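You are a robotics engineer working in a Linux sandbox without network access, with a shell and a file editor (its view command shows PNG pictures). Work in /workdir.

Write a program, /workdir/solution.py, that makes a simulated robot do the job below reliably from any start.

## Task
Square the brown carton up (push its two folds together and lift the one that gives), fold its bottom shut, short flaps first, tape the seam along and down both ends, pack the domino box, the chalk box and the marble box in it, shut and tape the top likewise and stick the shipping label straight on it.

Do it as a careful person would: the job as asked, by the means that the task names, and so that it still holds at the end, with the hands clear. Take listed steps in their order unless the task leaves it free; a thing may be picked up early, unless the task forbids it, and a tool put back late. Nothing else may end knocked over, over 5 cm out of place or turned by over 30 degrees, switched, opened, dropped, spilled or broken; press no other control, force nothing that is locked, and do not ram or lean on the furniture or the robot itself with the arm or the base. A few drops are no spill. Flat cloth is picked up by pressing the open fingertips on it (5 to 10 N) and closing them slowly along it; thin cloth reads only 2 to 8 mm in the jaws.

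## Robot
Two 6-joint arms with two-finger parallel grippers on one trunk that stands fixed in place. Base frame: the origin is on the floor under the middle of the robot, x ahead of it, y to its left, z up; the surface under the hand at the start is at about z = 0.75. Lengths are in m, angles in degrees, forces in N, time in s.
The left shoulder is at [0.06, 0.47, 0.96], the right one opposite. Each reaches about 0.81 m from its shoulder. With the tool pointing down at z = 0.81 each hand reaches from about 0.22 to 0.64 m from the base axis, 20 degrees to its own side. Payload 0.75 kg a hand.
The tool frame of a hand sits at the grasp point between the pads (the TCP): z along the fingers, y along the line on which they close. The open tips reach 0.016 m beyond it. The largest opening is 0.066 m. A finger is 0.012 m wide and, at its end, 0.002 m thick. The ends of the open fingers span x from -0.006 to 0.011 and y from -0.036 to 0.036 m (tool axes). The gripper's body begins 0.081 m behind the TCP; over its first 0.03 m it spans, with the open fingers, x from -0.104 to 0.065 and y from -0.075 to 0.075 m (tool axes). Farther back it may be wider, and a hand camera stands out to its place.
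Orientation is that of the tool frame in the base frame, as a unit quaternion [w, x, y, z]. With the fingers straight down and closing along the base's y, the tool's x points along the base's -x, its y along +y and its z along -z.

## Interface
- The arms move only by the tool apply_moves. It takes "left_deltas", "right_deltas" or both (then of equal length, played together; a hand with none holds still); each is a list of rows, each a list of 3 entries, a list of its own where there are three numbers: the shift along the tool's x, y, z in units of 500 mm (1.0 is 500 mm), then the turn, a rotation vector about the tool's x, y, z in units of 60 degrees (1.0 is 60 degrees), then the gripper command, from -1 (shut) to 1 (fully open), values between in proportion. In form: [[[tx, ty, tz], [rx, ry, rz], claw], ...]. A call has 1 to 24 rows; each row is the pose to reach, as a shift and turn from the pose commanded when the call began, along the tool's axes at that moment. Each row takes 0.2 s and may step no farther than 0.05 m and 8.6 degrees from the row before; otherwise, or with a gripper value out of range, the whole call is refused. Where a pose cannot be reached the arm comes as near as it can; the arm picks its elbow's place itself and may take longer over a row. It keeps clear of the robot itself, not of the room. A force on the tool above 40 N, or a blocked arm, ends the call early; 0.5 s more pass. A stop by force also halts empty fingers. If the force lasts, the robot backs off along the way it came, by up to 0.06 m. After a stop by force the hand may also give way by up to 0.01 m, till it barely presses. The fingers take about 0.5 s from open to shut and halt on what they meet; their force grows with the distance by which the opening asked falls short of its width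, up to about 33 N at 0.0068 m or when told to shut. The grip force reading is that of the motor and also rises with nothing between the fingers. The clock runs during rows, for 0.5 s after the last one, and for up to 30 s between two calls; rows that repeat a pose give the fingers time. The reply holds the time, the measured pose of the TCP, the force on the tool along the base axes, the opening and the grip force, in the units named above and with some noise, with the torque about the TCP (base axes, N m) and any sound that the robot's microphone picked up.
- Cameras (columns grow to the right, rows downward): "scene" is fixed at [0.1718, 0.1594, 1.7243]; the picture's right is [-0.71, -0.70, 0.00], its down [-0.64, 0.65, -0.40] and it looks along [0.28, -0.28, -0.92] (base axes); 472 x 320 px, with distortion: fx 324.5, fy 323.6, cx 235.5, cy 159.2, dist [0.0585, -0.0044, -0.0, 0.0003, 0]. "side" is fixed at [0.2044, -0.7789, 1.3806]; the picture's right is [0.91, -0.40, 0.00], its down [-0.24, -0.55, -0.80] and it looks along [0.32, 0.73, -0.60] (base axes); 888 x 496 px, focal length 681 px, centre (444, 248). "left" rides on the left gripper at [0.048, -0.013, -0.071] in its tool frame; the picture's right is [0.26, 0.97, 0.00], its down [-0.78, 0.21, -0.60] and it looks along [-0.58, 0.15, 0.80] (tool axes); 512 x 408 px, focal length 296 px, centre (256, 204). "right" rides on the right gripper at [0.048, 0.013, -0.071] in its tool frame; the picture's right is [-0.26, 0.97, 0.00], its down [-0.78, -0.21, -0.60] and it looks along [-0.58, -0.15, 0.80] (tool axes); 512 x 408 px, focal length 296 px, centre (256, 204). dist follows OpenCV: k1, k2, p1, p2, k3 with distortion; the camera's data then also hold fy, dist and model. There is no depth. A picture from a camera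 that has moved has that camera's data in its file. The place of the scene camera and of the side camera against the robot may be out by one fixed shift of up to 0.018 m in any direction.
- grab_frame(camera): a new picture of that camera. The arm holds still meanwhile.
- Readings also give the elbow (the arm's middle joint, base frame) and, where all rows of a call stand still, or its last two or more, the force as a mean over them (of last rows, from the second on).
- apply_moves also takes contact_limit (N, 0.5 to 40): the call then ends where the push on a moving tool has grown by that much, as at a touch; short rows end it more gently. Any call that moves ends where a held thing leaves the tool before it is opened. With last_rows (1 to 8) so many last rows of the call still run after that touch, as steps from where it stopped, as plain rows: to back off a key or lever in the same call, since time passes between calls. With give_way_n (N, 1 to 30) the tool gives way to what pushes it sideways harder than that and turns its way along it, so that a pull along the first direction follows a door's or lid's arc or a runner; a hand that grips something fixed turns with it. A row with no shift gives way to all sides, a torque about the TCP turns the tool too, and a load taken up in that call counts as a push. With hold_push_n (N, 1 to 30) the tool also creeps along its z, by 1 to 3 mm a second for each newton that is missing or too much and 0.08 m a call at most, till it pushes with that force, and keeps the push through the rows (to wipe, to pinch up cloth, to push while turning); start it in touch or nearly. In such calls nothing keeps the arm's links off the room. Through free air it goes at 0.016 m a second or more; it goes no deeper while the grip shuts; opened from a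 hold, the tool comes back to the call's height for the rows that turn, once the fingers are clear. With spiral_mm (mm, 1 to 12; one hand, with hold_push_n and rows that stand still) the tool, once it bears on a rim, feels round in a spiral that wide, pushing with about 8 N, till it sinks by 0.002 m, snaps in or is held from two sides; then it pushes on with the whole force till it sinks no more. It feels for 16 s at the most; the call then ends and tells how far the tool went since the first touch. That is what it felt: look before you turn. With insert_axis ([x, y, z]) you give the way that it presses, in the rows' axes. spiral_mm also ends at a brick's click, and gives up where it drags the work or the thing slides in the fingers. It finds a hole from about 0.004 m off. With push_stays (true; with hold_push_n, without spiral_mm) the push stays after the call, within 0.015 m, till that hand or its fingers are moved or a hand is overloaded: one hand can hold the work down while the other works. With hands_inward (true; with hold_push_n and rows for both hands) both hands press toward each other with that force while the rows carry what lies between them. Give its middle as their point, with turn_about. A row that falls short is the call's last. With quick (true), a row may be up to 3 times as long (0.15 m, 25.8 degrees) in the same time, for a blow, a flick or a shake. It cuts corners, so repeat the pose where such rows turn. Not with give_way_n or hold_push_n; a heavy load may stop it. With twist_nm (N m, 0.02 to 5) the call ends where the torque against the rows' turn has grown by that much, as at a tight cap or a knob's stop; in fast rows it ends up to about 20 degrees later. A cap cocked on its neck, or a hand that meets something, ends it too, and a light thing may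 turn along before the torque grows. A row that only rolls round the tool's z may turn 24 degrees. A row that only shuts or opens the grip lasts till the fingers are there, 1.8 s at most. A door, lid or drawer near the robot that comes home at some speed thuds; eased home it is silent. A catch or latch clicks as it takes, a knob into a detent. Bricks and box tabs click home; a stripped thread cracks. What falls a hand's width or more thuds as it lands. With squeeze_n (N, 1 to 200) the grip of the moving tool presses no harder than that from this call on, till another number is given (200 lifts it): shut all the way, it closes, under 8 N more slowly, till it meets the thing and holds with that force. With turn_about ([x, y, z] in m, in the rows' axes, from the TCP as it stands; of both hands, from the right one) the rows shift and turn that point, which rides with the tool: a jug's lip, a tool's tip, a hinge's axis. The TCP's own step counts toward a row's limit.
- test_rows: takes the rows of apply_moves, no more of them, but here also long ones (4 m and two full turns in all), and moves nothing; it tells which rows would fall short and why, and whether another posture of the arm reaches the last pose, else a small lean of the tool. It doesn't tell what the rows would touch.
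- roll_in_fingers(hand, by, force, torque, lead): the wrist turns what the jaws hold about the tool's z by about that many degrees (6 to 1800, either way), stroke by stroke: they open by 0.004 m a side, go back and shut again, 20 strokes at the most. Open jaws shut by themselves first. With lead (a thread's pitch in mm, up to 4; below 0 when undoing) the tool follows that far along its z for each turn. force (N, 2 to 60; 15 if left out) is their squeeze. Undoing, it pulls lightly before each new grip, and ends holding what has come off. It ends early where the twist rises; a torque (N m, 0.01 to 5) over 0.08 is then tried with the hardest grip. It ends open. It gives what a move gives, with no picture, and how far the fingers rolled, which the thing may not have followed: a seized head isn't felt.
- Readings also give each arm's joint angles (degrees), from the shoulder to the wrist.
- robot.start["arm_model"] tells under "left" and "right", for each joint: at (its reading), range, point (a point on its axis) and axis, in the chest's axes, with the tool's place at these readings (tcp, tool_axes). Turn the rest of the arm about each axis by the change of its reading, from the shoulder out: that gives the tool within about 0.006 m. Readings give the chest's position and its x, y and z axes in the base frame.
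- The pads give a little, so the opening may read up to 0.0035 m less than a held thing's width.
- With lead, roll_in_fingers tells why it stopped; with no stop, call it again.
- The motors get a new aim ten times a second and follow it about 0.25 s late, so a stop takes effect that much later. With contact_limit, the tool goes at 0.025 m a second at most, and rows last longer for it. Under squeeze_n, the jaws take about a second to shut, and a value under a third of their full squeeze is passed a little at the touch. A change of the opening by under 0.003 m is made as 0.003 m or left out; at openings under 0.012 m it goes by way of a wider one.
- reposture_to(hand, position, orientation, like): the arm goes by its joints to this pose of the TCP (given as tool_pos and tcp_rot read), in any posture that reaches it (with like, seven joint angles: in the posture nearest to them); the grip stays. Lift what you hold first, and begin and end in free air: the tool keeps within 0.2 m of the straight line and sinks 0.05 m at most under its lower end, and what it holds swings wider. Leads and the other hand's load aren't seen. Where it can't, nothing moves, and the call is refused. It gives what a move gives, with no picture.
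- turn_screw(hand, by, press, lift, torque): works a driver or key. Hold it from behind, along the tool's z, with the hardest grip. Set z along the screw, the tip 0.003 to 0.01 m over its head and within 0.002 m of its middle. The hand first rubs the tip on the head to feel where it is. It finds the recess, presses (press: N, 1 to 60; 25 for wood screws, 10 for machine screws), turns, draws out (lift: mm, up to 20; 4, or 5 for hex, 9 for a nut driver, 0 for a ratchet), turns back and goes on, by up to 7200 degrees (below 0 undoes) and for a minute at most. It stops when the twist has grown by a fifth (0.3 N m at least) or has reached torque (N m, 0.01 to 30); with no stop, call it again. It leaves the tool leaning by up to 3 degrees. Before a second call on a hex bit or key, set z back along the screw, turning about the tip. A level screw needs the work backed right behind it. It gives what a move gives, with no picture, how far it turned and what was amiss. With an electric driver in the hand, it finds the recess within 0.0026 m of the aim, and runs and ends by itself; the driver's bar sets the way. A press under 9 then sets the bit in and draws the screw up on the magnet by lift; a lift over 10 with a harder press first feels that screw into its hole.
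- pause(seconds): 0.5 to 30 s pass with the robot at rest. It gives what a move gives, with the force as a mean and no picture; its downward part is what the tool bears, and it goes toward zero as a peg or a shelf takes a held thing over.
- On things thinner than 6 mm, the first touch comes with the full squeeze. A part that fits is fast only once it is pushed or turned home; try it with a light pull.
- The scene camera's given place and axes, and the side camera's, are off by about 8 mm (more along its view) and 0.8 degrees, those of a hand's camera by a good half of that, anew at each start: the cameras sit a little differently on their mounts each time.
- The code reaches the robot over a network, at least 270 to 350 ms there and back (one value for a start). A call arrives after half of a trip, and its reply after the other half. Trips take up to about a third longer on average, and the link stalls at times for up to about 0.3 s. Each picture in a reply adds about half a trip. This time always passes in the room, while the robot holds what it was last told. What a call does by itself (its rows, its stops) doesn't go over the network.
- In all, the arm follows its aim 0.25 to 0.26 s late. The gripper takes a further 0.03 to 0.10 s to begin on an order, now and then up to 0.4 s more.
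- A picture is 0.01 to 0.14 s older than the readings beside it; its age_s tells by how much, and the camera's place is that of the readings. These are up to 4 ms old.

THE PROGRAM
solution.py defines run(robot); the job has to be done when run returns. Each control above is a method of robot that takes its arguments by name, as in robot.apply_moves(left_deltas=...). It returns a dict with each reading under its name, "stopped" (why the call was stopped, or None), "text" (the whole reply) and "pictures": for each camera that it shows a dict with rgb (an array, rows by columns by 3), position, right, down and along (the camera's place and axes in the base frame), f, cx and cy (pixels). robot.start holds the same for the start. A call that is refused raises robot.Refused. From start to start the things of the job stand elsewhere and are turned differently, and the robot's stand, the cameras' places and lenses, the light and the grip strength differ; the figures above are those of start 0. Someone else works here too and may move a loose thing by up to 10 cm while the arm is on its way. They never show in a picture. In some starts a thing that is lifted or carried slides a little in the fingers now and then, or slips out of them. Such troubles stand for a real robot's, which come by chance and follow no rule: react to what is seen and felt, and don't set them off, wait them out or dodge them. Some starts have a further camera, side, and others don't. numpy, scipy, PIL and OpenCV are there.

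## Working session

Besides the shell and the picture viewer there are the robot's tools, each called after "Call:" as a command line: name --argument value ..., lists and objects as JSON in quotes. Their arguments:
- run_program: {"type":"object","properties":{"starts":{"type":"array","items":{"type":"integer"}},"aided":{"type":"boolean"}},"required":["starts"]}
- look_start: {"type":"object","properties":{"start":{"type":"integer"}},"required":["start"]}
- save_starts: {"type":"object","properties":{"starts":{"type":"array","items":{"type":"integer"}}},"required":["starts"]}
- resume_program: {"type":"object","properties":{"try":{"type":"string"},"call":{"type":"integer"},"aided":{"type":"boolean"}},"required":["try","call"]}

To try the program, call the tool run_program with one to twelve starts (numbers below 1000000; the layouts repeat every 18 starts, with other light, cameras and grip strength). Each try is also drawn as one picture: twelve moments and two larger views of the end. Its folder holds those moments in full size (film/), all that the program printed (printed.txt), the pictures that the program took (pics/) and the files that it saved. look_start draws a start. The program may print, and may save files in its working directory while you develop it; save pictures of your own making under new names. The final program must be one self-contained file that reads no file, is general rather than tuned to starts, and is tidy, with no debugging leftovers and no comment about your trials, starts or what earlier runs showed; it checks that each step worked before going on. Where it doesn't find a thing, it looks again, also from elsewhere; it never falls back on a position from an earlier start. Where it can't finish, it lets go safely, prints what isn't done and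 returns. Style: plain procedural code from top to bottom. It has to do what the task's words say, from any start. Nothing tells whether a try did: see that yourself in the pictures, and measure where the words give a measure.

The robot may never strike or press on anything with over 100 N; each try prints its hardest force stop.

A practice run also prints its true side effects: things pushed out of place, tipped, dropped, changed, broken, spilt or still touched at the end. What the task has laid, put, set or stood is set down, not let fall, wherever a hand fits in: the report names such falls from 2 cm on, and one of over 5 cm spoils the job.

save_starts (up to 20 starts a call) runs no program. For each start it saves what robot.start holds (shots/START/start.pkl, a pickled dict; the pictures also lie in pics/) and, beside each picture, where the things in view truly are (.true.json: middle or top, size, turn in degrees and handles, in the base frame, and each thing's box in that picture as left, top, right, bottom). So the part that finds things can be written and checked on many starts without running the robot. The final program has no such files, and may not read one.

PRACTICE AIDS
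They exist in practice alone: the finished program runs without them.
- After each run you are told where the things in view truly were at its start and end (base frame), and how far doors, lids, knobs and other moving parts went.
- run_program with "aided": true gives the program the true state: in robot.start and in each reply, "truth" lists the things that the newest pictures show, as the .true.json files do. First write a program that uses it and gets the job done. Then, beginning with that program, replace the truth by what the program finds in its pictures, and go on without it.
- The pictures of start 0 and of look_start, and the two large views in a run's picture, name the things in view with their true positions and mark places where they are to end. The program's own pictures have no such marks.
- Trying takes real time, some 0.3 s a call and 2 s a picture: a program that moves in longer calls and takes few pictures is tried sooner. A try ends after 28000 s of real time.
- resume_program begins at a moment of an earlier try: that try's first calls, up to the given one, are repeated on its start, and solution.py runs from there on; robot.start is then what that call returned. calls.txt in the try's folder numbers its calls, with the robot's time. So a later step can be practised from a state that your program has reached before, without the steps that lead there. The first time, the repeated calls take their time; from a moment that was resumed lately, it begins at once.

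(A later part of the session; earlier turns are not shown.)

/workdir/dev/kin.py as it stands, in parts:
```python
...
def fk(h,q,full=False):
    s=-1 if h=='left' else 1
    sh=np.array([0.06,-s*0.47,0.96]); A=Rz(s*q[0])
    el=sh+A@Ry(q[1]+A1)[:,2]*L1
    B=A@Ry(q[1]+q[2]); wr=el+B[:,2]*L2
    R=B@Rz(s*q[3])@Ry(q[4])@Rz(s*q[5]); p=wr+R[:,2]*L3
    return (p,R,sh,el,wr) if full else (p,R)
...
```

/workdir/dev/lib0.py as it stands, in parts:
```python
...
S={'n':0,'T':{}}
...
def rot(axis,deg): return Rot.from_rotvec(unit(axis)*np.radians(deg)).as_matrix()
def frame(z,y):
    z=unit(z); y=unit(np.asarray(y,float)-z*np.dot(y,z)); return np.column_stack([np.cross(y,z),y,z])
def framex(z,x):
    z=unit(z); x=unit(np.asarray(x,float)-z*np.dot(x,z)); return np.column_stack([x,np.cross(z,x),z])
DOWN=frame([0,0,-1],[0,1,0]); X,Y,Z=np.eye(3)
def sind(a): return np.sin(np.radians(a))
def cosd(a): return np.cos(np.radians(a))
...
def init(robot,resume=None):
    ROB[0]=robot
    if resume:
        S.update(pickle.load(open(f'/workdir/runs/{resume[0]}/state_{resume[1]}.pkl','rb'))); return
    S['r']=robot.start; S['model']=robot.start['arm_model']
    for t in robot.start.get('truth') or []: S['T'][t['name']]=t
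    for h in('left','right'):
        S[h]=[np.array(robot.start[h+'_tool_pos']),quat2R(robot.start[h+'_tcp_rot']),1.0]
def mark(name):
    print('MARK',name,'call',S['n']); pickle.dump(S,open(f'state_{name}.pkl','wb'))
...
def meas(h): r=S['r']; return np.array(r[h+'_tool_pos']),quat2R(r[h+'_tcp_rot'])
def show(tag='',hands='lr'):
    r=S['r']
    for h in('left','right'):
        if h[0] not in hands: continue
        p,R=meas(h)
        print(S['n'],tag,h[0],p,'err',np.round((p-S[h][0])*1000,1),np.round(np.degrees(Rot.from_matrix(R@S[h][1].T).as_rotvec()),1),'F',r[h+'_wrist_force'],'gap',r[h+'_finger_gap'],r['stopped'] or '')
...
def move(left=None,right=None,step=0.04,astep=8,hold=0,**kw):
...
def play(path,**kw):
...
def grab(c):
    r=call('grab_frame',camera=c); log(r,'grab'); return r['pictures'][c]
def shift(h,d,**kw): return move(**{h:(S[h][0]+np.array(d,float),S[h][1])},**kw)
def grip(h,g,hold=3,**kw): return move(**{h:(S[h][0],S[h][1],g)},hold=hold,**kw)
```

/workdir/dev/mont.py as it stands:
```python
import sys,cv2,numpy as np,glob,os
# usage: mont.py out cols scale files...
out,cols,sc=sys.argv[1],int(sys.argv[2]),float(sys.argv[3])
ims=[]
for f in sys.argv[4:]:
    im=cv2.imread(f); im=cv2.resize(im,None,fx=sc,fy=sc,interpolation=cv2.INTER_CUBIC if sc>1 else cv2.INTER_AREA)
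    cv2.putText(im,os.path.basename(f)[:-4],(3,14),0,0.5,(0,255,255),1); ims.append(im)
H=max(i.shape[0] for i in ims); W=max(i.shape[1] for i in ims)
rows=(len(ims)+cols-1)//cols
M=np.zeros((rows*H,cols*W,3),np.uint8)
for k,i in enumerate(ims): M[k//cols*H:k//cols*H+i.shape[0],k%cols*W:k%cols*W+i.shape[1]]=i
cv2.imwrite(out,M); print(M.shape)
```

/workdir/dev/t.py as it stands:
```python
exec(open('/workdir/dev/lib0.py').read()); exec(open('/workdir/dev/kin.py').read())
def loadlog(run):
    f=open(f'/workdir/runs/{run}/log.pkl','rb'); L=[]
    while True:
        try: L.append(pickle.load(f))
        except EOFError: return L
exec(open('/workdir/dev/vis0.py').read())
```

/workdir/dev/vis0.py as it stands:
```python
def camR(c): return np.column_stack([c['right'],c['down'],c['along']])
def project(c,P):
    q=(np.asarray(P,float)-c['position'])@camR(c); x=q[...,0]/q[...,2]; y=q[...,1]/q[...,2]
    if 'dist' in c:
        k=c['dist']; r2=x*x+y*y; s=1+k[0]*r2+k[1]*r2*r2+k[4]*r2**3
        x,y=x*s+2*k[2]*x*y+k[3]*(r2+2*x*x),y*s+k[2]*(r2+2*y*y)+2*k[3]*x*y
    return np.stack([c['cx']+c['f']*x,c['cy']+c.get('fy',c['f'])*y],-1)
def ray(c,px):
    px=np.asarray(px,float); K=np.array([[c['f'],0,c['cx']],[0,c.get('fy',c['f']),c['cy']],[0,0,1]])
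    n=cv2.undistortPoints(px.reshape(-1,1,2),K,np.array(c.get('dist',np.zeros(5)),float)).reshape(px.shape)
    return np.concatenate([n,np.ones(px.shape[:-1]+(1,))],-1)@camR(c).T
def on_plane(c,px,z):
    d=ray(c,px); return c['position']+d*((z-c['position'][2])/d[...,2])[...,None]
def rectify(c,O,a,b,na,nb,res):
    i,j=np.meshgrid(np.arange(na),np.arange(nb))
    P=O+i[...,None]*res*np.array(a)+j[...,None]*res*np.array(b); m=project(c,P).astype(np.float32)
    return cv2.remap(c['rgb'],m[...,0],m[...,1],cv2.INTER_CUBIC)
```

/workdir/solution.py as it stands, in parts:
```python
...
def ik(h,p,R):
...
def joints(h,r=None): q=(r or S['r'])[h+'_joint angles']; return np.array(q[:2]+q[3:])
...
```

```bash
cd /workdir; head -22 runs/007_start1/printed.txt | cut -c1-210; head -8 runs/007_start19/printed.txt | cut -c1-150; stat -c '%y %n' runs/007_start*/solution.py runs/007_start*/calls.txt runs/007_start*/film.png; python3 - <<'E'
exec(open('/workdir/dev/t.py').read())
for e in loadlog('007_start1'):
    if e['name']=='move' and 8<=e['n']<=14: print(e['n'],joints('right',e['read']),[np.round(q) for q in ik('right',*e['cmd']['right'][:2])])
E
cd runs/007_start1/pics; ls *.png | tr '\n' ' '; python3 ../../../dev/mont.py ../../../v/m.png 3 1 $(ls *_right.png *_left.png | grep -v 000_ | head -6 | tail -5 | head -4)
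```

```text
2 pre l [0.3715 0.061  0.7777] err [1.5 1.  9.7] [-0.4 -0.3  0.3] F [-4.4, 8.8, 13.4] gap 0.0659 
2 pre r [ 0.314  -0.4108  0.8269] err [2.3 3.6 5.9] [ 1.1 -1.1 -0. ] F [1.8, -0.4, 3.2] gap 0.0659 
4 at r [ 0.3156 -0.4097  0.7817] err [3.9 4.7 4.7] [ 1.1 -1.1 -0. ] F [1.6, -0.6, 4.2] gap 0.0659 
5 grip r [ 0.315  -0.41    0.7811] err [3.3 4.4 4.1] [ 1.1 -0.9 -0.4] F [2.1, -0.2, 5.3] gap 0.0223 
    gun [0.357, -0.386, 0.785] 8.0 0 [[0.267, -0.416, 0.785]] ['red tape gun']
MARK grip call 6
7 up r [ 0.3059 -0.4132  0.9172] err [-5.8  1.2 -9.8] [0.5 1.8 0.2] F [1.3, -0.2, -9.4] gap 0.0217 
    gun [0.347, -0.395, 0.886] 7.0 41 [[0.279, -0.421, 0.948]] ['red tape gun']
   >> ['right hand out of reach, approached as far as the arm can: row 16 (row 16: joint 4 at its end (1 is at the shoulder); short by 0.012 m and 8.0 degrees)']
10 hang r [ 0.3539 -0.2628  1.0517] err [ -6.1 -76.8   0.3] [-37.3   3.9  38.9] F [-0.9, -0.9, -0.4] gap 0.0217 
    gun [0.396, -0.266, 1.035] -15.0 98 [[0.315, -0.242, 1.077]] ['red tape gun']
MARK hang call 13
14 low r [ 0.3647 -0.3022  0.9978] err [   4.7 -116.2   16.4] [-37.5   3.5  39. ] F [-1.5, 1.9, 0.7] gap 0.0217 
    gun [0.405, -0.302, 0.978] -13.0 98 [[0.323, -0.279, 1.021]] ['red tape gun']
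15 down r [ 0.3655 -0.3054  0.9927] err [   5.5 -119.4   17.3] [-37.3   3.6  39.1] F [-1.0, 1.6, 0.4] gap 0.0217 
    gun [0.406, -0.304, 0.972] -13.0 98 [[0.324, -0.282, 1.016]] ['red tape gun']
16 down r [ 0.367  -0.3091  0.988 ] err [   7.  -123.1   18.6] [-37.4   3.5  39. ] F [-0.1, 1.1, 0.3] gap 0.0217 
    gun [0.407, -0.307, 0.968] -13.0 98 [[0.325, -0.285, 1.011]] ['red tape gun']
17 down r [ 0.3682 -0.3123  0.9837] err [   8.2 -126.3   20.3] [-37.2   3.5  39. ] F [-0.2, 1.5, 0.7] gap 0.0217 
    gun [0.408, -0.31, 0.963] -13.0 98 [[0.326, -0.288, 1.007]] ['red tape gun']
18 down r [ 0.3682 -0.3157  0.9787] err [   8.2 -129.7   21.3] [-37.2   3.6  39.2] F [-0.2, 1.4, 1.3] gap 0.0217 
    gun [0.408, -0.314, 0.958] -13.0 98 [[0.326, -0.292, 1.002]] ['red tape gun']
2  l [0.3649 0.1205 0.7691] err [ 3.4 -2.2  5.7] [ 0.1 -0.5 -0.2] F [0.9, 1.5, 4.9] gap 0.066 
2  r [ 0.364  -0.2755  0.7768] err [2.5 5.6 8. ] [ 1.2 -0.4  0.2] F [0.9, 1.3, 2.6] gap 0.066 
3  l [0.3652 0.1202 0.769 ] err [3.7 7.5 5.6] [ 0.5 -0.5 -0.3] F [-8.1, 17.0, 13.5] gap 0.066 
3  r [ 0.3617 -0.2605  0.7726] err [ 0.2 -1.4  3.8] [0.6 0.  0.1] F [-5.1, -6.6, 2.7] gap 0.066 
    carton ([0.363, 0.001, 0.753], -90.0, 1) babofl=0 batofl=0 bawa=178 frbofl=0 frtofl=0 lebofl=0 letofl=0 lewa=2
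4 15 l [0.3652 0.1201 0.769 ] err [3.7 7.4 5.6] [ 0.6 -0.5 -0.2] F [-7.8, 16.7, 14.8] gap 0.066 
4 15 r [ 0.3563 -0.2586  0.7982] err [-5.2 -3.4 -9.9] [-0.4  1.8 -0.1] F [0.0, -0.9, -4.6] gap 0.066 
    carton ([0.362, 0.001, 0.753], -90.0, 0) babofl=0 batofl=0 bawa=178 frbofl=0 frtofl=0 lebofl=0 letofl=0 lewa=2
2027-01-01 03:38:29.763699924 +0000 runs/007_start1/solution.py
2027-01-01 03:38:29.600409717 +0000 runs/007_start19/solution.py
1970-01-01 00:00:00.000000000 +0000 runs/007_start1/calls.txt
1970-01-01 00:00:00.000000000 +0000 runs/007_start19/calls.txt
1970-01-01 00:00:00.000000000 +0000 runs/007_start1/film.png
1970-01-01 00:00:00.000000000 +0000 runs/007_start19/film.png
9 [ 10.4 -13.4 108.8   0.9  85.8   0.2] [array([ 11., -14., 107.,  -0.,  86.,   1.])]
10 [ 34.7 -29.4 148.6 176.3  14.  -50.6] [array([  71.,    4.,  129., -103.,   76.,  -66.]), array([ 71.,   4., 129.,  77., -76., 114.])]
14 [ 20.3 -21.6 156.4 151.3  32.5 -33.5] [array([  71.,   15.,  132., -107.,   80.,  -51.]), array([ 71.,  15., 132.,  73., -80., 129.])]
000_left.png 000_right.png 000_scene.png 000_side.png 003_right.png 007_right.png 010_right.png 014_right.png 015_left.png 016_side.png 028_left.png 033_left.png 034_side.png 035_right.png 036_scene.png 038_left.png 039_side.png (816, 1536, 3)
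```

View /workdir/v/m.png

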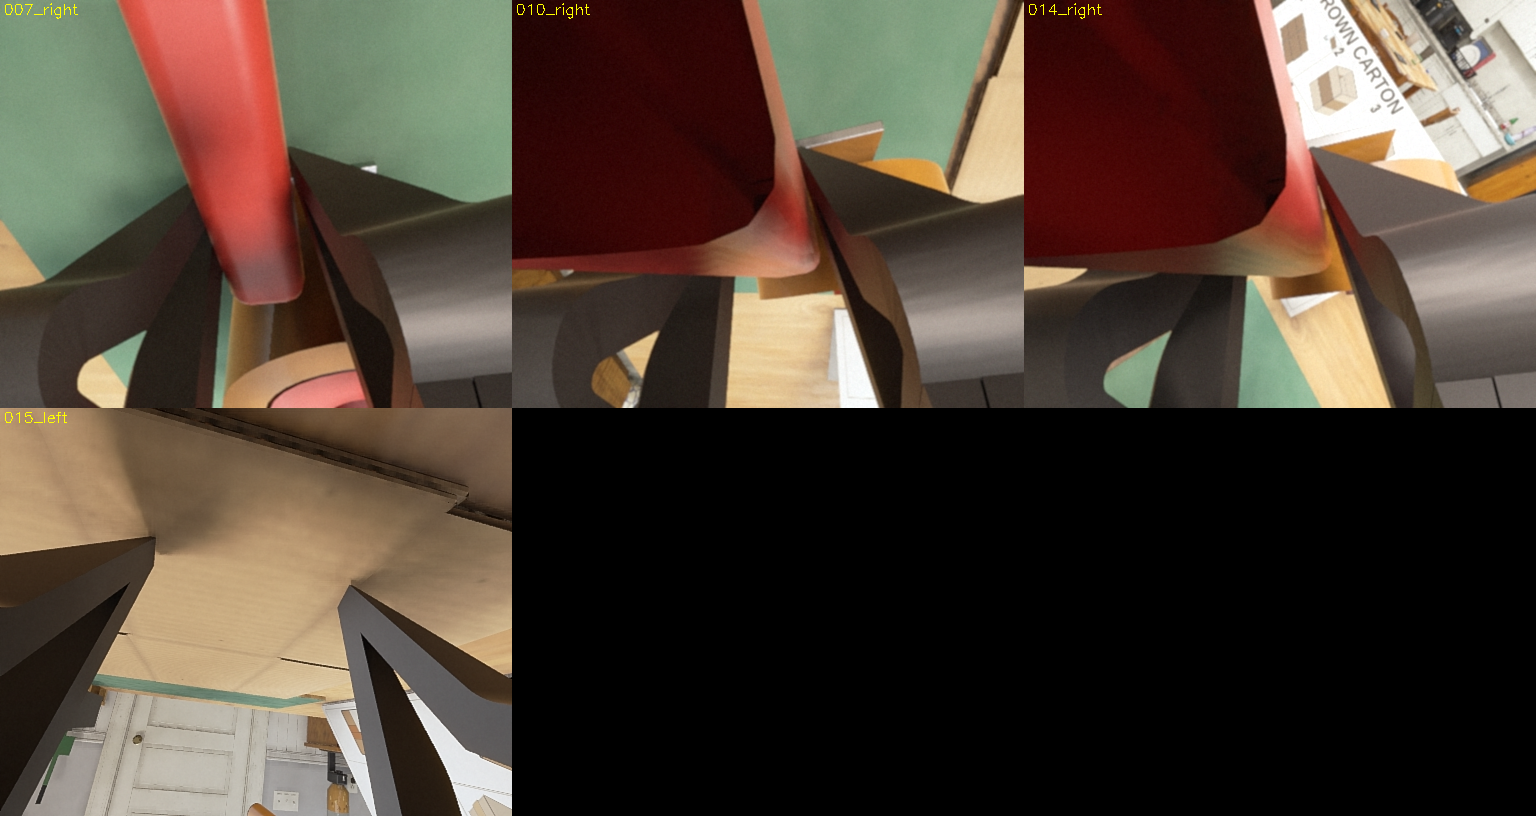

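```bash
cd /workdir
cat >> dev/kin.py <<'E'
def nearest(h,p,R,q0=None):
    if q0 is None: q0=joints(h)
    Q=ik(h,p,R)
    if not Q: raise ValueError(f'no ik {h} {p}')
    return min(Q,key=lambda q:np.abs(q-q0).sum()+(200 if q[4]*q0[4]<0 else 0))
def go(left=None,right=None,step=0.045,astep=8,**kw):
    T={h:t for h,t in(('left',left),('right',right)) if t is not None}; seg={}; n=1
    for h,t in T.items():
        q0=nearest(h,*S[h][:2]); q1=nearest(h,t[0],t[1],q0); seg[h]=(q0,q1)
        P=[fk(h,q0+(q1-q0)*s) for s in np.linspace(0,1,21)]
        n=max(n,int(np.ceil(20*max(max(np.linalg.norm(a[0]-b[0])/step,np.degrees(Rot.from_matrix(a[1].T@b[1]).magnitude())/astep) for a,b in zip(P,P[1:])))))
    return play({h:[(*fk(h,q0+(q1-q0)*i/n),T[h][2] if len(T[h])>2 else S[h][2]) for i in range(1,n+1)] for h,(q0,q1) in seg.items()},**kw)
def at(pt,R,off): return (np.array(pt)-R@np.array(off),R)
CAM={'left':(np.array([0.048,-0.013,-0.071]),np.array([[0.26,0.97,0],[-0.78,0.21,-0.6],[-0.58,0.15,0.8]]).T),'right':(np.array([0.048,0.013,-0.071]),np.array([[-0.26,0.97,0],[-0.78,-0.21,-0.6],[-0.58,-0.15,0.8]]).T)}
for h in CAM: CAM[h]=(CAM[h][0],Rot.from_matrix(CAM[h][1]).as_matrix())
def view(h,eye,target,down):
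    Rc=frame(np.array(target)-np.array(eye),down); R=Rc@CAM[h][1].T
    return np.array(eye)-R@CAM[h][0],R
E
cat > dev/e6.py <<'E'
def calib(robot):
    rng=np.random.default_rng(5); grab('scene')
    for k in range(18):
        T={}
        for h,s in(('left',1),('right',-1)):
            while True:
                eye=np.array([rng.uniform(0.2,0.48),s*rng.uniform(0.12,0.36)-0.03,rng.uniform(0.98,1.2)])
                tg=np.array([rng.uniform(0.36,0.55),s*rng.uniform(-0.1,0.25),0.75]); az=rng.uniform(-70,70)
                p,R=view(h,eye,tg,[cosd(az),sind(az),0]); Q=[q for q in ik(h,p,R) if 20<q[4]<118 and abs(q[3])<120 and abs(q[5])<150 and q[2]<135]
                if Q and p[2]>0.9 and s*p[1]>0.09 and p[0]<0.5 and s*(p-R[:,2]*0.2)[1]>0.1: break
            T[h]=(p,R)
        go(**T); grab('left'); grab('right')
        if k%6==5: grab('scene')
def gun():
    T={t['name']:t for t in S['r']['truth']}
    if 'red tape gun' not in T: print('   no gun'); return
    g=T['red tape gun']; p,R=meas('right'); c=R.T@(g['centre']-p); hd=R.T@(g['handles'][0]-p); d=c-hd
    print('    gun',g['centre'],g['yaw'],g['tilt'],'in tool',np.round(c*1000),np.round(hd*1000),'outplane %.0f inplane %.0f'%(np.degrees(np.arctan2(d[0],d[2])),np.degrees(np.arcsin(d[1]/np.linalg.norm(d)))-10.3),'grip',S['r']['right_grasp_force'],[n for n in T if 'tape' in n and 'gun' not in n])
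ROLLER=np.array([0,-0.0335,0.2465])
def gunR(n,t):
    a=-Z*cosd(n)+t*sind(n); b=-Z*sind(n)-t*cosd(n); return frame(a,b)
def expA(robot):
    G=np.array([0.358,-0.389,0.785]); a=np.array([cosd(10),sind(10),0]); b=np.cross(Z,a)
    P=G-a*0.105-b*0.017; R=framex(-Z*cosd(10)-a*sind(10),-a)
    go(right=(P+Z*0.12,R),left=([0.40,0.15,0.9],framex(-Z-Y*0.6,Y))); move(right=(P+Z*0.04,R),step=0.02)
    move(right=(P-Z*0.004-X*0.003-Y*0.004,R),step=0.02); show('at','r')
    grip('right',-1,hold=4); show('grip','r'); gun(); mark('grip')
    N=G+a*0.15-b*0.017-Z*0.029
    for a0,a1 in((5,30),(35,55),(60,75)):
        play({'right':[(N+rot(b,k)@(P-N)+Z*0.008,R,-1) for k in range(a0,a1+1,5)]}); show(a1,'r'); gun()
    shift('right',Z*0.05); show('up','r'); gun(); grab('right'); grab('side'); mark('up')
    p=S['right'][0]
    move(right=(p,rot(b,-30)@R)); show('tilt','r'); gun()
    move(right=(p,rot(b,-55)@R)); show('tilt','r'); gun(); grab('right')
    go(right=(p,gunR(0,-Y))); show('vert','r'); gun(); mark('vert')
    go(right=at([0.36,-0.06,0.82],gunR(-45,-Y),ROLLER)); show('45','r'); gun(); grab('right'); grab('left'); grab('side'); mark('45')
def run(robot):
    init(robot)
    (expA if os.getcwd().endswith('start19') else calib)(robot)
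E
cat dev/lib0.py dev/kin.py dev/e6.py > solution.py
```

```text
(no output)
```

Call:
run_program --starts '[19,1,7]' --aided true

```text
start 19: the program ran to its end; ended at 28 s after 18 calls; force stops 0; side effects: parcel gun is still touched; picture: runs/008_start19/film.png
truly, at the start (base frame, m): brown carton middle [0.362, -0.008, 0.752], turned -90.0 degrees; domino box middle [0.273, 0.247, 0.773], turned -98.0 degrees; brown carton inside top [0.317, -0.008, 0.828], turned -90.0 degrees; chalk box middle [0.361, 0.214, 0.77], turned -91.0 degrees; marble box middle [0.375, 0.323, 0.778], turned -87.0 degrees; shipping label middle [0.487, 0.228, 0.831], turned -95.0 degrees; black packing board middle [0.391, 0.272, 0.753], turned -95.0 degrees; brown carton front bottom flap middle [0.273, -0.009, 0.752], turned to 0.0 degrees (shut 90.0, open 0.0); brown carton left bottom flap middle [0.277, 0.027, 0.758], turned to 0.0 degrees (shut 90.0, open 0.0); brown carton back bottom flap middle [0.274, -0.158, 0.761], turned to 0.0 degrees (shut 90.0, open 0.0); brown carton left wall middle [0.362, 0.027, 0.758], turned to 2.0 degrees (shut 90.0, open 0.0); brown carton back wall middle [0.363, -0.158, 0.761], turned to 178.0 degrees (shut 90.0, open 0.0); label feeder middle [0.513, 0.226, 0.793], turned -95.0 degrees; brown carton left top flap middle [0.447, 0.028, 0.758], turned to 0.0 degrees (shut 90.0, open 0.0); brown carton front top flap middle [0.451, -0.008, 0.752], turned to 0.0 degrees (shut 90.0, open 0.0); brown carton back top flap middle [0.452, -0.157, 0.761], turned to 0.0 degrees (shut 90.0, open 0.0)
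truly, at the end (base frame, m): domino box middle [0.273, 0.248, 0.773], turned -98.0 degrees; brown carton inside top [0.289, 0.05, 0.829], turned -97.0 degrees; chalk box middle [0.361, 0.215, 0.77], turned -91.0 degrees; marble box middle [0.375, 0.324, 0.778], turned -87.0 degrees; shipping label middle [0.487, 0.228, 0.831], turned -95.0 degrees; red tape gun middle [0.361, -0.196, 0.909], turned 139.0 degrees; brown carton left top flap middle [0.422, 0.07, 0.758], turned to 0.0 degrees (shut 90.0, open 0.0); brown carton left wall middle [0.337, 0.08, 0.758], turned to 2.0 degrees (shut 90.0, open 0.0); label feeder middle [0.513, 0.226, 0.793], turned -95.0 degrees; brown carton front top flap middle [0.421, 0.035, 0.752], turned to 0.0 degrees (shut 90.0, open 0.0); black packing board middle [0.391, 0.272, 0.753], turned -95.0 degrees; brown carton left bottom flap middle [0.253, 0.09, 0.758], turned to 0.0 degrees (shut 90.0, open 0.0); brown carton front bottom flap middle [0.245, 0.056, 0.752], turned to 0.0 degrees (shut 90.0, open 0.0); brown carton back top flap middle [0.404, -0.114, 0.761], turned to 0.0 degrees (shut 90.0, open 0.0); brown carton back wall middle [0.316, -0.104, 0.761], turned to 178.0 degrees (shut 90.0, open 0.0); brown carton back bottom flap middle [0.228, -0.093, 0.761], turned to 0.0 degrees (shut 90.0, open 0.0)
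truly, parts that move: brown carton front bottom flap turns from 90 (shut) to 0 (open) degrees: 0 at the start, 0 to 0 on the way, 0 at the end; brown carton left bottom flap turns from 90 (shut) to 0 (open) degrees: 0 at the start, 0 to 0 on the way, 0 at the end; brown carton back bottom flap turns from 90 (shut) to 0 (open) degrees: 0 at the start, 0 to 0 on the way, 0 at the end; brown carton left wall turns from 90 (shut) to 0 (open) degrees: 2 at the start, 2 to 2 on the way, 2 at the end; brown carton back wall turns from 90 (shut) to 0 (open) degrees: 178 at the start, 178 to 178 on the way, 178 at the end; brown carton left top flap turns from 90 (shut) to 0 (open) degrees: 0 at the start, 0 to 0 on the way, 0 at the end; brown carton front top flap turns from 90 (shut) to 0 (open) degrees: 0 at the start, 0 to 0 on the way, 0 at the end; brown carton back top flap turns from 90 (shut) to 0 (open) degrees: 0 at the start, 0 to 0 on the way, 0 at the end
3 at r [ 0.2587 -0.4229  0.7859] err [4.2 5.1 4.9] [ 1.1 -0.7  0.3] F [1.0, 0.9, 3.4] gap 0.066 
4 grip r [ 0.2586 -0.4235  0.7848] err [4.1 4.5 3.8] [ 1.1 -0.9  0. ] F [2.0, -0.4, 6.9] gap 0.0219 
    gun [0.358, -0.39, 0.785] 10.0 0 in tool [-102.   16.  -16.] [-10.  -2.  -2.] outplane -99 inplane 1 grip 32.6 []
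MARK grip call 4
5 30 r [ 0.2999 -0.4135  0.9061] err [ -5.6   2.  -10.5] [0.5 2.3 0.3] F [0.4, 1.2, -8.5] gap 0.0217 
    gun [0.391, -0.388, 0.85] 9.0 30 in tool [-104.    8.   35.] [-15.  -6.   5.] outplane -71 inplane -2 grip 33.0 []
6 55 r [ 0.3842 -0.4     0.9867] err [-3.8  1.  -2.8] [0.8 0.7 0.1] F [-6.5, -1.0, -5.7] gap 0.0217 
    gun [0.447, -0.384, 0.891] 2.0 57 in tool [-81.   3.  82.] [-15.  -5.  14.] outplane -44 inplane -5 grip 32.7 []
7 75 r [ 0.4667 -0.3852  1.0145] err [-4.6  1.1 -3.3] [0.7 0.8 0.1] F [-8.7, -0.8, -6.7] gap 0.0216 
    gun [0.525, -0.37, 0.915] -1.0 59 in tool [-77.   3.  87.] [-15.  -4.  15.] outplane -41 inplane -6 grip 32.9 []
8 up r [ 0.4681 -0.386   1.0637] err [-3.2  0.3 -4.1] [0.7 0.8 0.2] F [-9.1, -0.7, -7.3] gap 0.0216 
    gun [0.526, -0.37, 0.964] -1.0 60 in tool [-77.   4.  87.] [-15.  -3.  15.] outplane -41 inplane -6 grip 33.1 []
MARK up call 10
11 tilt r [ 0.4733 -0.3866  1.0511] err [  2.   -0.3 -16.7] [0.5 3.2 0.1] F [8.7, 2.0, -1.5] gap 0.0217 
    gun [0.539, -0.365, 0.952] 4.0 58 in tool [-37.   8. 115.] [-11.  -2.  23.] outplane -15 inplane -4 grip 33.0 []
12 tilt r [ 0.4722 -0.3877  1.0516] err [  0.9  -1.4 -16.2] [0.1 3.  0.1] F [8.4, 1.6, -2.3] gap 0.0217 
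    gun [0.54, -0.357, 0.951] 6.0 59 in tool [ 14.  17. 123.] [-5.  4. 31.] outplane 11 inplane -3 grip 33.4 []
14 vert r [ 0.4697 -0.3877  1.0651] err [-1.6 -1.4 -2.7] [0.7 0.1 0.5] F [-8.1, -1.6, -8.5] gap 0.0217 
    gun [0.458, -0.38, 0.944] -160.0 100 in tool [ 11.   6. 121.] [-5. -4. 28.] outplane 10 inplane -4 grip 33.4 []
MARK vert call 14
15 45 r [ 0.3718 -0.2264  1.0271] err [ 11.8 -15.8   9.1] [-1.7 -3.9  0.8] F [6.9, -11.2, 21.2] gap 0.0505 
    gun [0.361, -0.197, 0.909] 139.0 97 in tool [ 18. -59. 106.] [ -0. -18.  22.] outplane 13 inplane -36 grip 34.0 []
MARK 45 call 18

start 1: the program ran to its end; ended at 72 s after 58 calls; force stops 0; side effects: none; picture: runs/008_start1/film.png
truly, at the start (base frame, m): domino box middle [0.273, 0.247, 0.773], turned -98.0 degrees; brown carton inside top [0.317, -0.008, 0.828], turned -90.0 degrees; chalk box middle [0.361, 0.214, 0.77], turned -91.0 degrees; marble box middle [0.375, 0.323, 0.778], turned -87.0 degrees; shipping label middle [0.487, 0.228, 0.831], turned -95.0 degrees; brown carton left wall middle [0.362, 0.027, 0.758], turned to 2.0 degrees (shut 90.0, open 0.0); brown carton front bottom flap middle [0.273, -0.009, 0.752], turned to 0.0 degrees (shut 90.0, open 0.0); brown carton left bottom flap middle [0.277, 0.027, 0.758], turned to 0.0 degrees (shut 90.0, open 0.0); brown carton back wall middle [0.363, -0.158, 0.761], turned to 178.0 degrees (shut 90.0, open 0.0); brown carton front top flap middle [0.451, -0.008, 0.752], turned to 0.0 degrees (shut 90.0, open 0.0); brown carton left top flap middle [0.447, 0.028, 0.758], turned to 0.0 degrees (shut 90.0, open 0.0); brown carton back bottom flap middle [0.274, -0.158, 0.761], turned to 0.0 degrees (shut 90.0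, open 0.0); brown carton back top flap middle [0.452, -0.157, 0.761], turned to 0.0 degrees (shut 90.0, open 0.0); black packing board middle [0.391, 0.272, 0.753], turned -95.0 degrees; brown carton right wall middle [0.363, -0.193, 0.754], turned to 2.0 degrees (shut 90.0, open 0.0); brown carton right bottom flap middle [0.278, -0.194, 0.754], turned to -0.0 degrees (shut 90.0, open 0.0)
truly, at the end (base frame, m): brown carton middle [0.362, -0.008, 0.752], turned -90.0 degrees; domino box middle [0.273, 0.247, 0.773], turned -98.0 degrees; brown carton inside top [0.317, -0.008, 0.828], turned -90.0 degrees; chalk box middle [0.361, 0.214, 0.77], turned -91.0 degrees; marble box middle [0.375, 0.323, 0.778], turned -87.0 degrees; shipping label middle [0.487, 0.228, 0.831], turned -95.0 degrees; brown carton back bottom flap middle [0.274, -0.158, 0.761], turned to 0.0 degrees (shut 90.0, open 0.0); brown carton right bottom flap middle [0.278, -0.194, 0.754], turned to -0.0 degrees (shut 90.0, open 0.0); brown carton back wall middle [0.363, -0.158, 0.761], turned to 178.0 degrees (shut 90.0, open 0.0); brown carton right wall middle [0.363, -0.193, 0.754], turned to 2.0 degrees (shut 90.0, open 0.0); brown carton left wall middle [0.362, 0.027, 0.758], turned to 2.0 degrees (shut 90.0, open 0.0); red tape gun middle [0.358, -0.389, 0.785], turned 10.0 degrees; brown carton back top flap middle [0.452, -0.157, 0.761], turned to 0.0 degrees (shut 90.0, open 0.0); brown carton right top flap middle [0.448, -0.193, 0.754], turned to -0.0 degrees (shut 90.0, open 0.0); brown carton left top flap middle [0.447, 0.028, 0.758], turned to 0.0 degrees (shut 90.0, open 0.0); label feeder middle [0.513, 0.226, 0.793], turned -95.0 degrees
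truly, parts that move: brown carton left wall turns from 90 (shut) to 0 (open) degrees: 2 at the start, 2 to 2 on the way, 2 at the end; brown carton front bottom flap turns from 90 (shut) to 0 (open) degrees: 0 at the start, 0 to 0 on the way, 0 at the end; brown carton left bottom flap turns from 90 (shut) to 0 (open) degrees: 0 at the start, 0 to 0 on the way, 0 at the end; brown carton back wall turns from 90 (shut) to 0 (open) degrees: 178 at the start, 178 to 178 on the way, 178 at the end; brown carton front top flap turns from 90 (shut) to 0 (open) degrees: 0 at the start, 0 to 0 on the way, 0 at the end; brown carton left top flap turns from 90 (shut) to 0 (open) degrees: 0 at the start, 0 to 0 on the way, 0 at the end; brown carton back bottom flap turns from 90 (shut) to 0 (open) degrees: 0 at the start, 0 to 0 on the way, 0 at the end; brown carton back top flap turns from 90 (shut) to 0 (open) degrees: 0 at the start, 0 to 0 on the way, 0 at the end

start 7: the program ran to its end; ended at 78 s after 58 calls; force stops 0; side effects: none; picture: runs/008_start7/film.png
truly, at the start (base frame, m): brown carton middle [0.47, -0.075, 0.752], turned -90.0 degrees; domino box middle [0.349, 0.155, 0.773], turned -93.0 degrees; brown carton inside top [0.425, -0.075, 0.828], turned -90.0 degrees; chalk box middle [0.439, 0.13, 0.77], turned -86.0 degrees; marble box middle [0.444, 0.24, 0.778], turned -82.0 degrees; shipping label middle [0.564, 0.155, 0.831], turned -90.0 degrees; brown carton left bottom flap middle [0.385, -0.04, 0.758], turned to 0.0 degrees (shut 90.0, open 0.0); brown carton front bottom flap middle [0.381, -0.075, 0.752], turned to 0.0 degrees (shut 90.0, open 0.0); black packing board middle [0.464, 0.19, 0.753], turned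 -90.0 degrees; brown carton left wall middle [0.47, -0.04, 0.758], turned to 2.0 degrees (shut 90.0, open 0.0); brown carton back bottom flap middle [0.381, -0.225, 0.761], turned to 0.0 degrees (shut 90.0, open 0.0); label feeder middle [0.59, 0.155, 0.793], turned -90.0 degrees; brown carton back wall middle [0.47, -0.225, 0.761], turned to 178.0 degrees (shut 90.0, open 0.0); brown carton left top flap middle [0.555, -0.04, 0.758], turned to 0.0 degrees (shut 90.0, open 0.0); brown carton front top flap middle [0.559, -0.075, 0.752], turned to 0.0 degrees (shut 90.0, open 0.0); brown carton back top flap middle [0.559, -0.225, 0.761], turned to 0.0 degrees (shut 90.0, open 0.0)
truly, at the end (base frame, m): brown carton middle [0.47, -0.075, 0.752], turned -90.0 degrees; domino box middle [0.349, 0.155, 0.773], turned -93.0 degrees; brown carton inside top [0.425, -0.075, 0.828], turned -90.0 degrees; chalk box middle [0.439, 0.13, 0.77], turned -86.0 degrees; marble box middle [0.444, 0.24, 0.778], turned -82.0 degrees; shipping label middle [0.564, 0.155, 0.831], turned -90.0 degrees; brown carton back bottom flap middle [0.381, -0.225, 0.761], turned to 0.0 degrees (shut 90.0, open 0.0); brown carton front bottom flap middle [0.381, -0.075, 0.752], turned to 0.0 degrees (shut 90.0, open 0.0); brown carton back wall middle [0.47, -0.225, 0.761], turned to 178.0 degrees (shut 90.0, open 0.0); brown carton left bottom flap middle [0.385, -0.04, 0.758], turned to 0.0 degrees (shut 90.0, open 0.0); black packing board middle [0.464, 0.19, 0.753], turned -90.0 degrees; label feeder middle [0.59, 0.155, 0.793], turned -90.0 degrees; brown carton left wall middle [0.47, -0.04, 0.758], turned to 2.0 degrees (shut 90.0, open 0.0); brown carton back top flap middle [0.559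, -0.225, 0.761], turned to 0.0 degrees (shut 90.0, open 0.0); brown carton left top flap middle [0.555, -0.04, 0.758], turned to 0.0 degrees (shut 90.0, open 0.0); brown carton front top flap middle [0.559, -0.075, 0.752], turned to 0.0 degrees (shut 90.0, open 0.0)
truly, parts that move: brown carton left bottom flap turns from 90 (shut) to 0 (open) degrees: 0 at the start, 0 to 0 on the way, 0 at the end; brown carton front bottom flap turns from 90 (shut) to 0 (open) degrees: 0 at the start, 0 to 0 on the way, 0 at the end; brown carton left wall turns from 90 (shut) to 0 (open) degrees: 2 at the start, 2 to 2 on the way, 2 at the end; brown carton back bottom flap turns from 90 (shut) to 0 (open) degrees: 0 at the start, 0 to 0 on the way, 0 at the end; brown carton back wall turns from 90 (shut) to 0 (open) degrees: 178 at the start, 178 to 178 on the way, 178 at the end; brown carton left top flap turns from 90 (shut) to 0 (open) degrees: 0 at the start, 0 to 0 on the way, 0 at the end; brown carton front top flap turns from 90 (shut) to 0 (open) degrees: 0 at the start, 0 to 0 on the way, 0 at the end; brown carton back top flap turns from 90 (shut) to 0 (open) degrees: 0 at the start, 0 to 0 on the way, 0 at the end
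```

```bash
cd /workdir; ls; ls dev; ls runs
```

```text
dev
pics
runs
shots
solution.py
start0
v
e1.py
e2.py
e3.py
e4.py
e5.py
e6.py
kin.py
lib0.py
mont.py
t.py
vis0.py
002_start1
003_start1
004_start1
005_start1
006_start1
006_start19
007_start1
007_start19
008_start1
008_start19
008_start7
```

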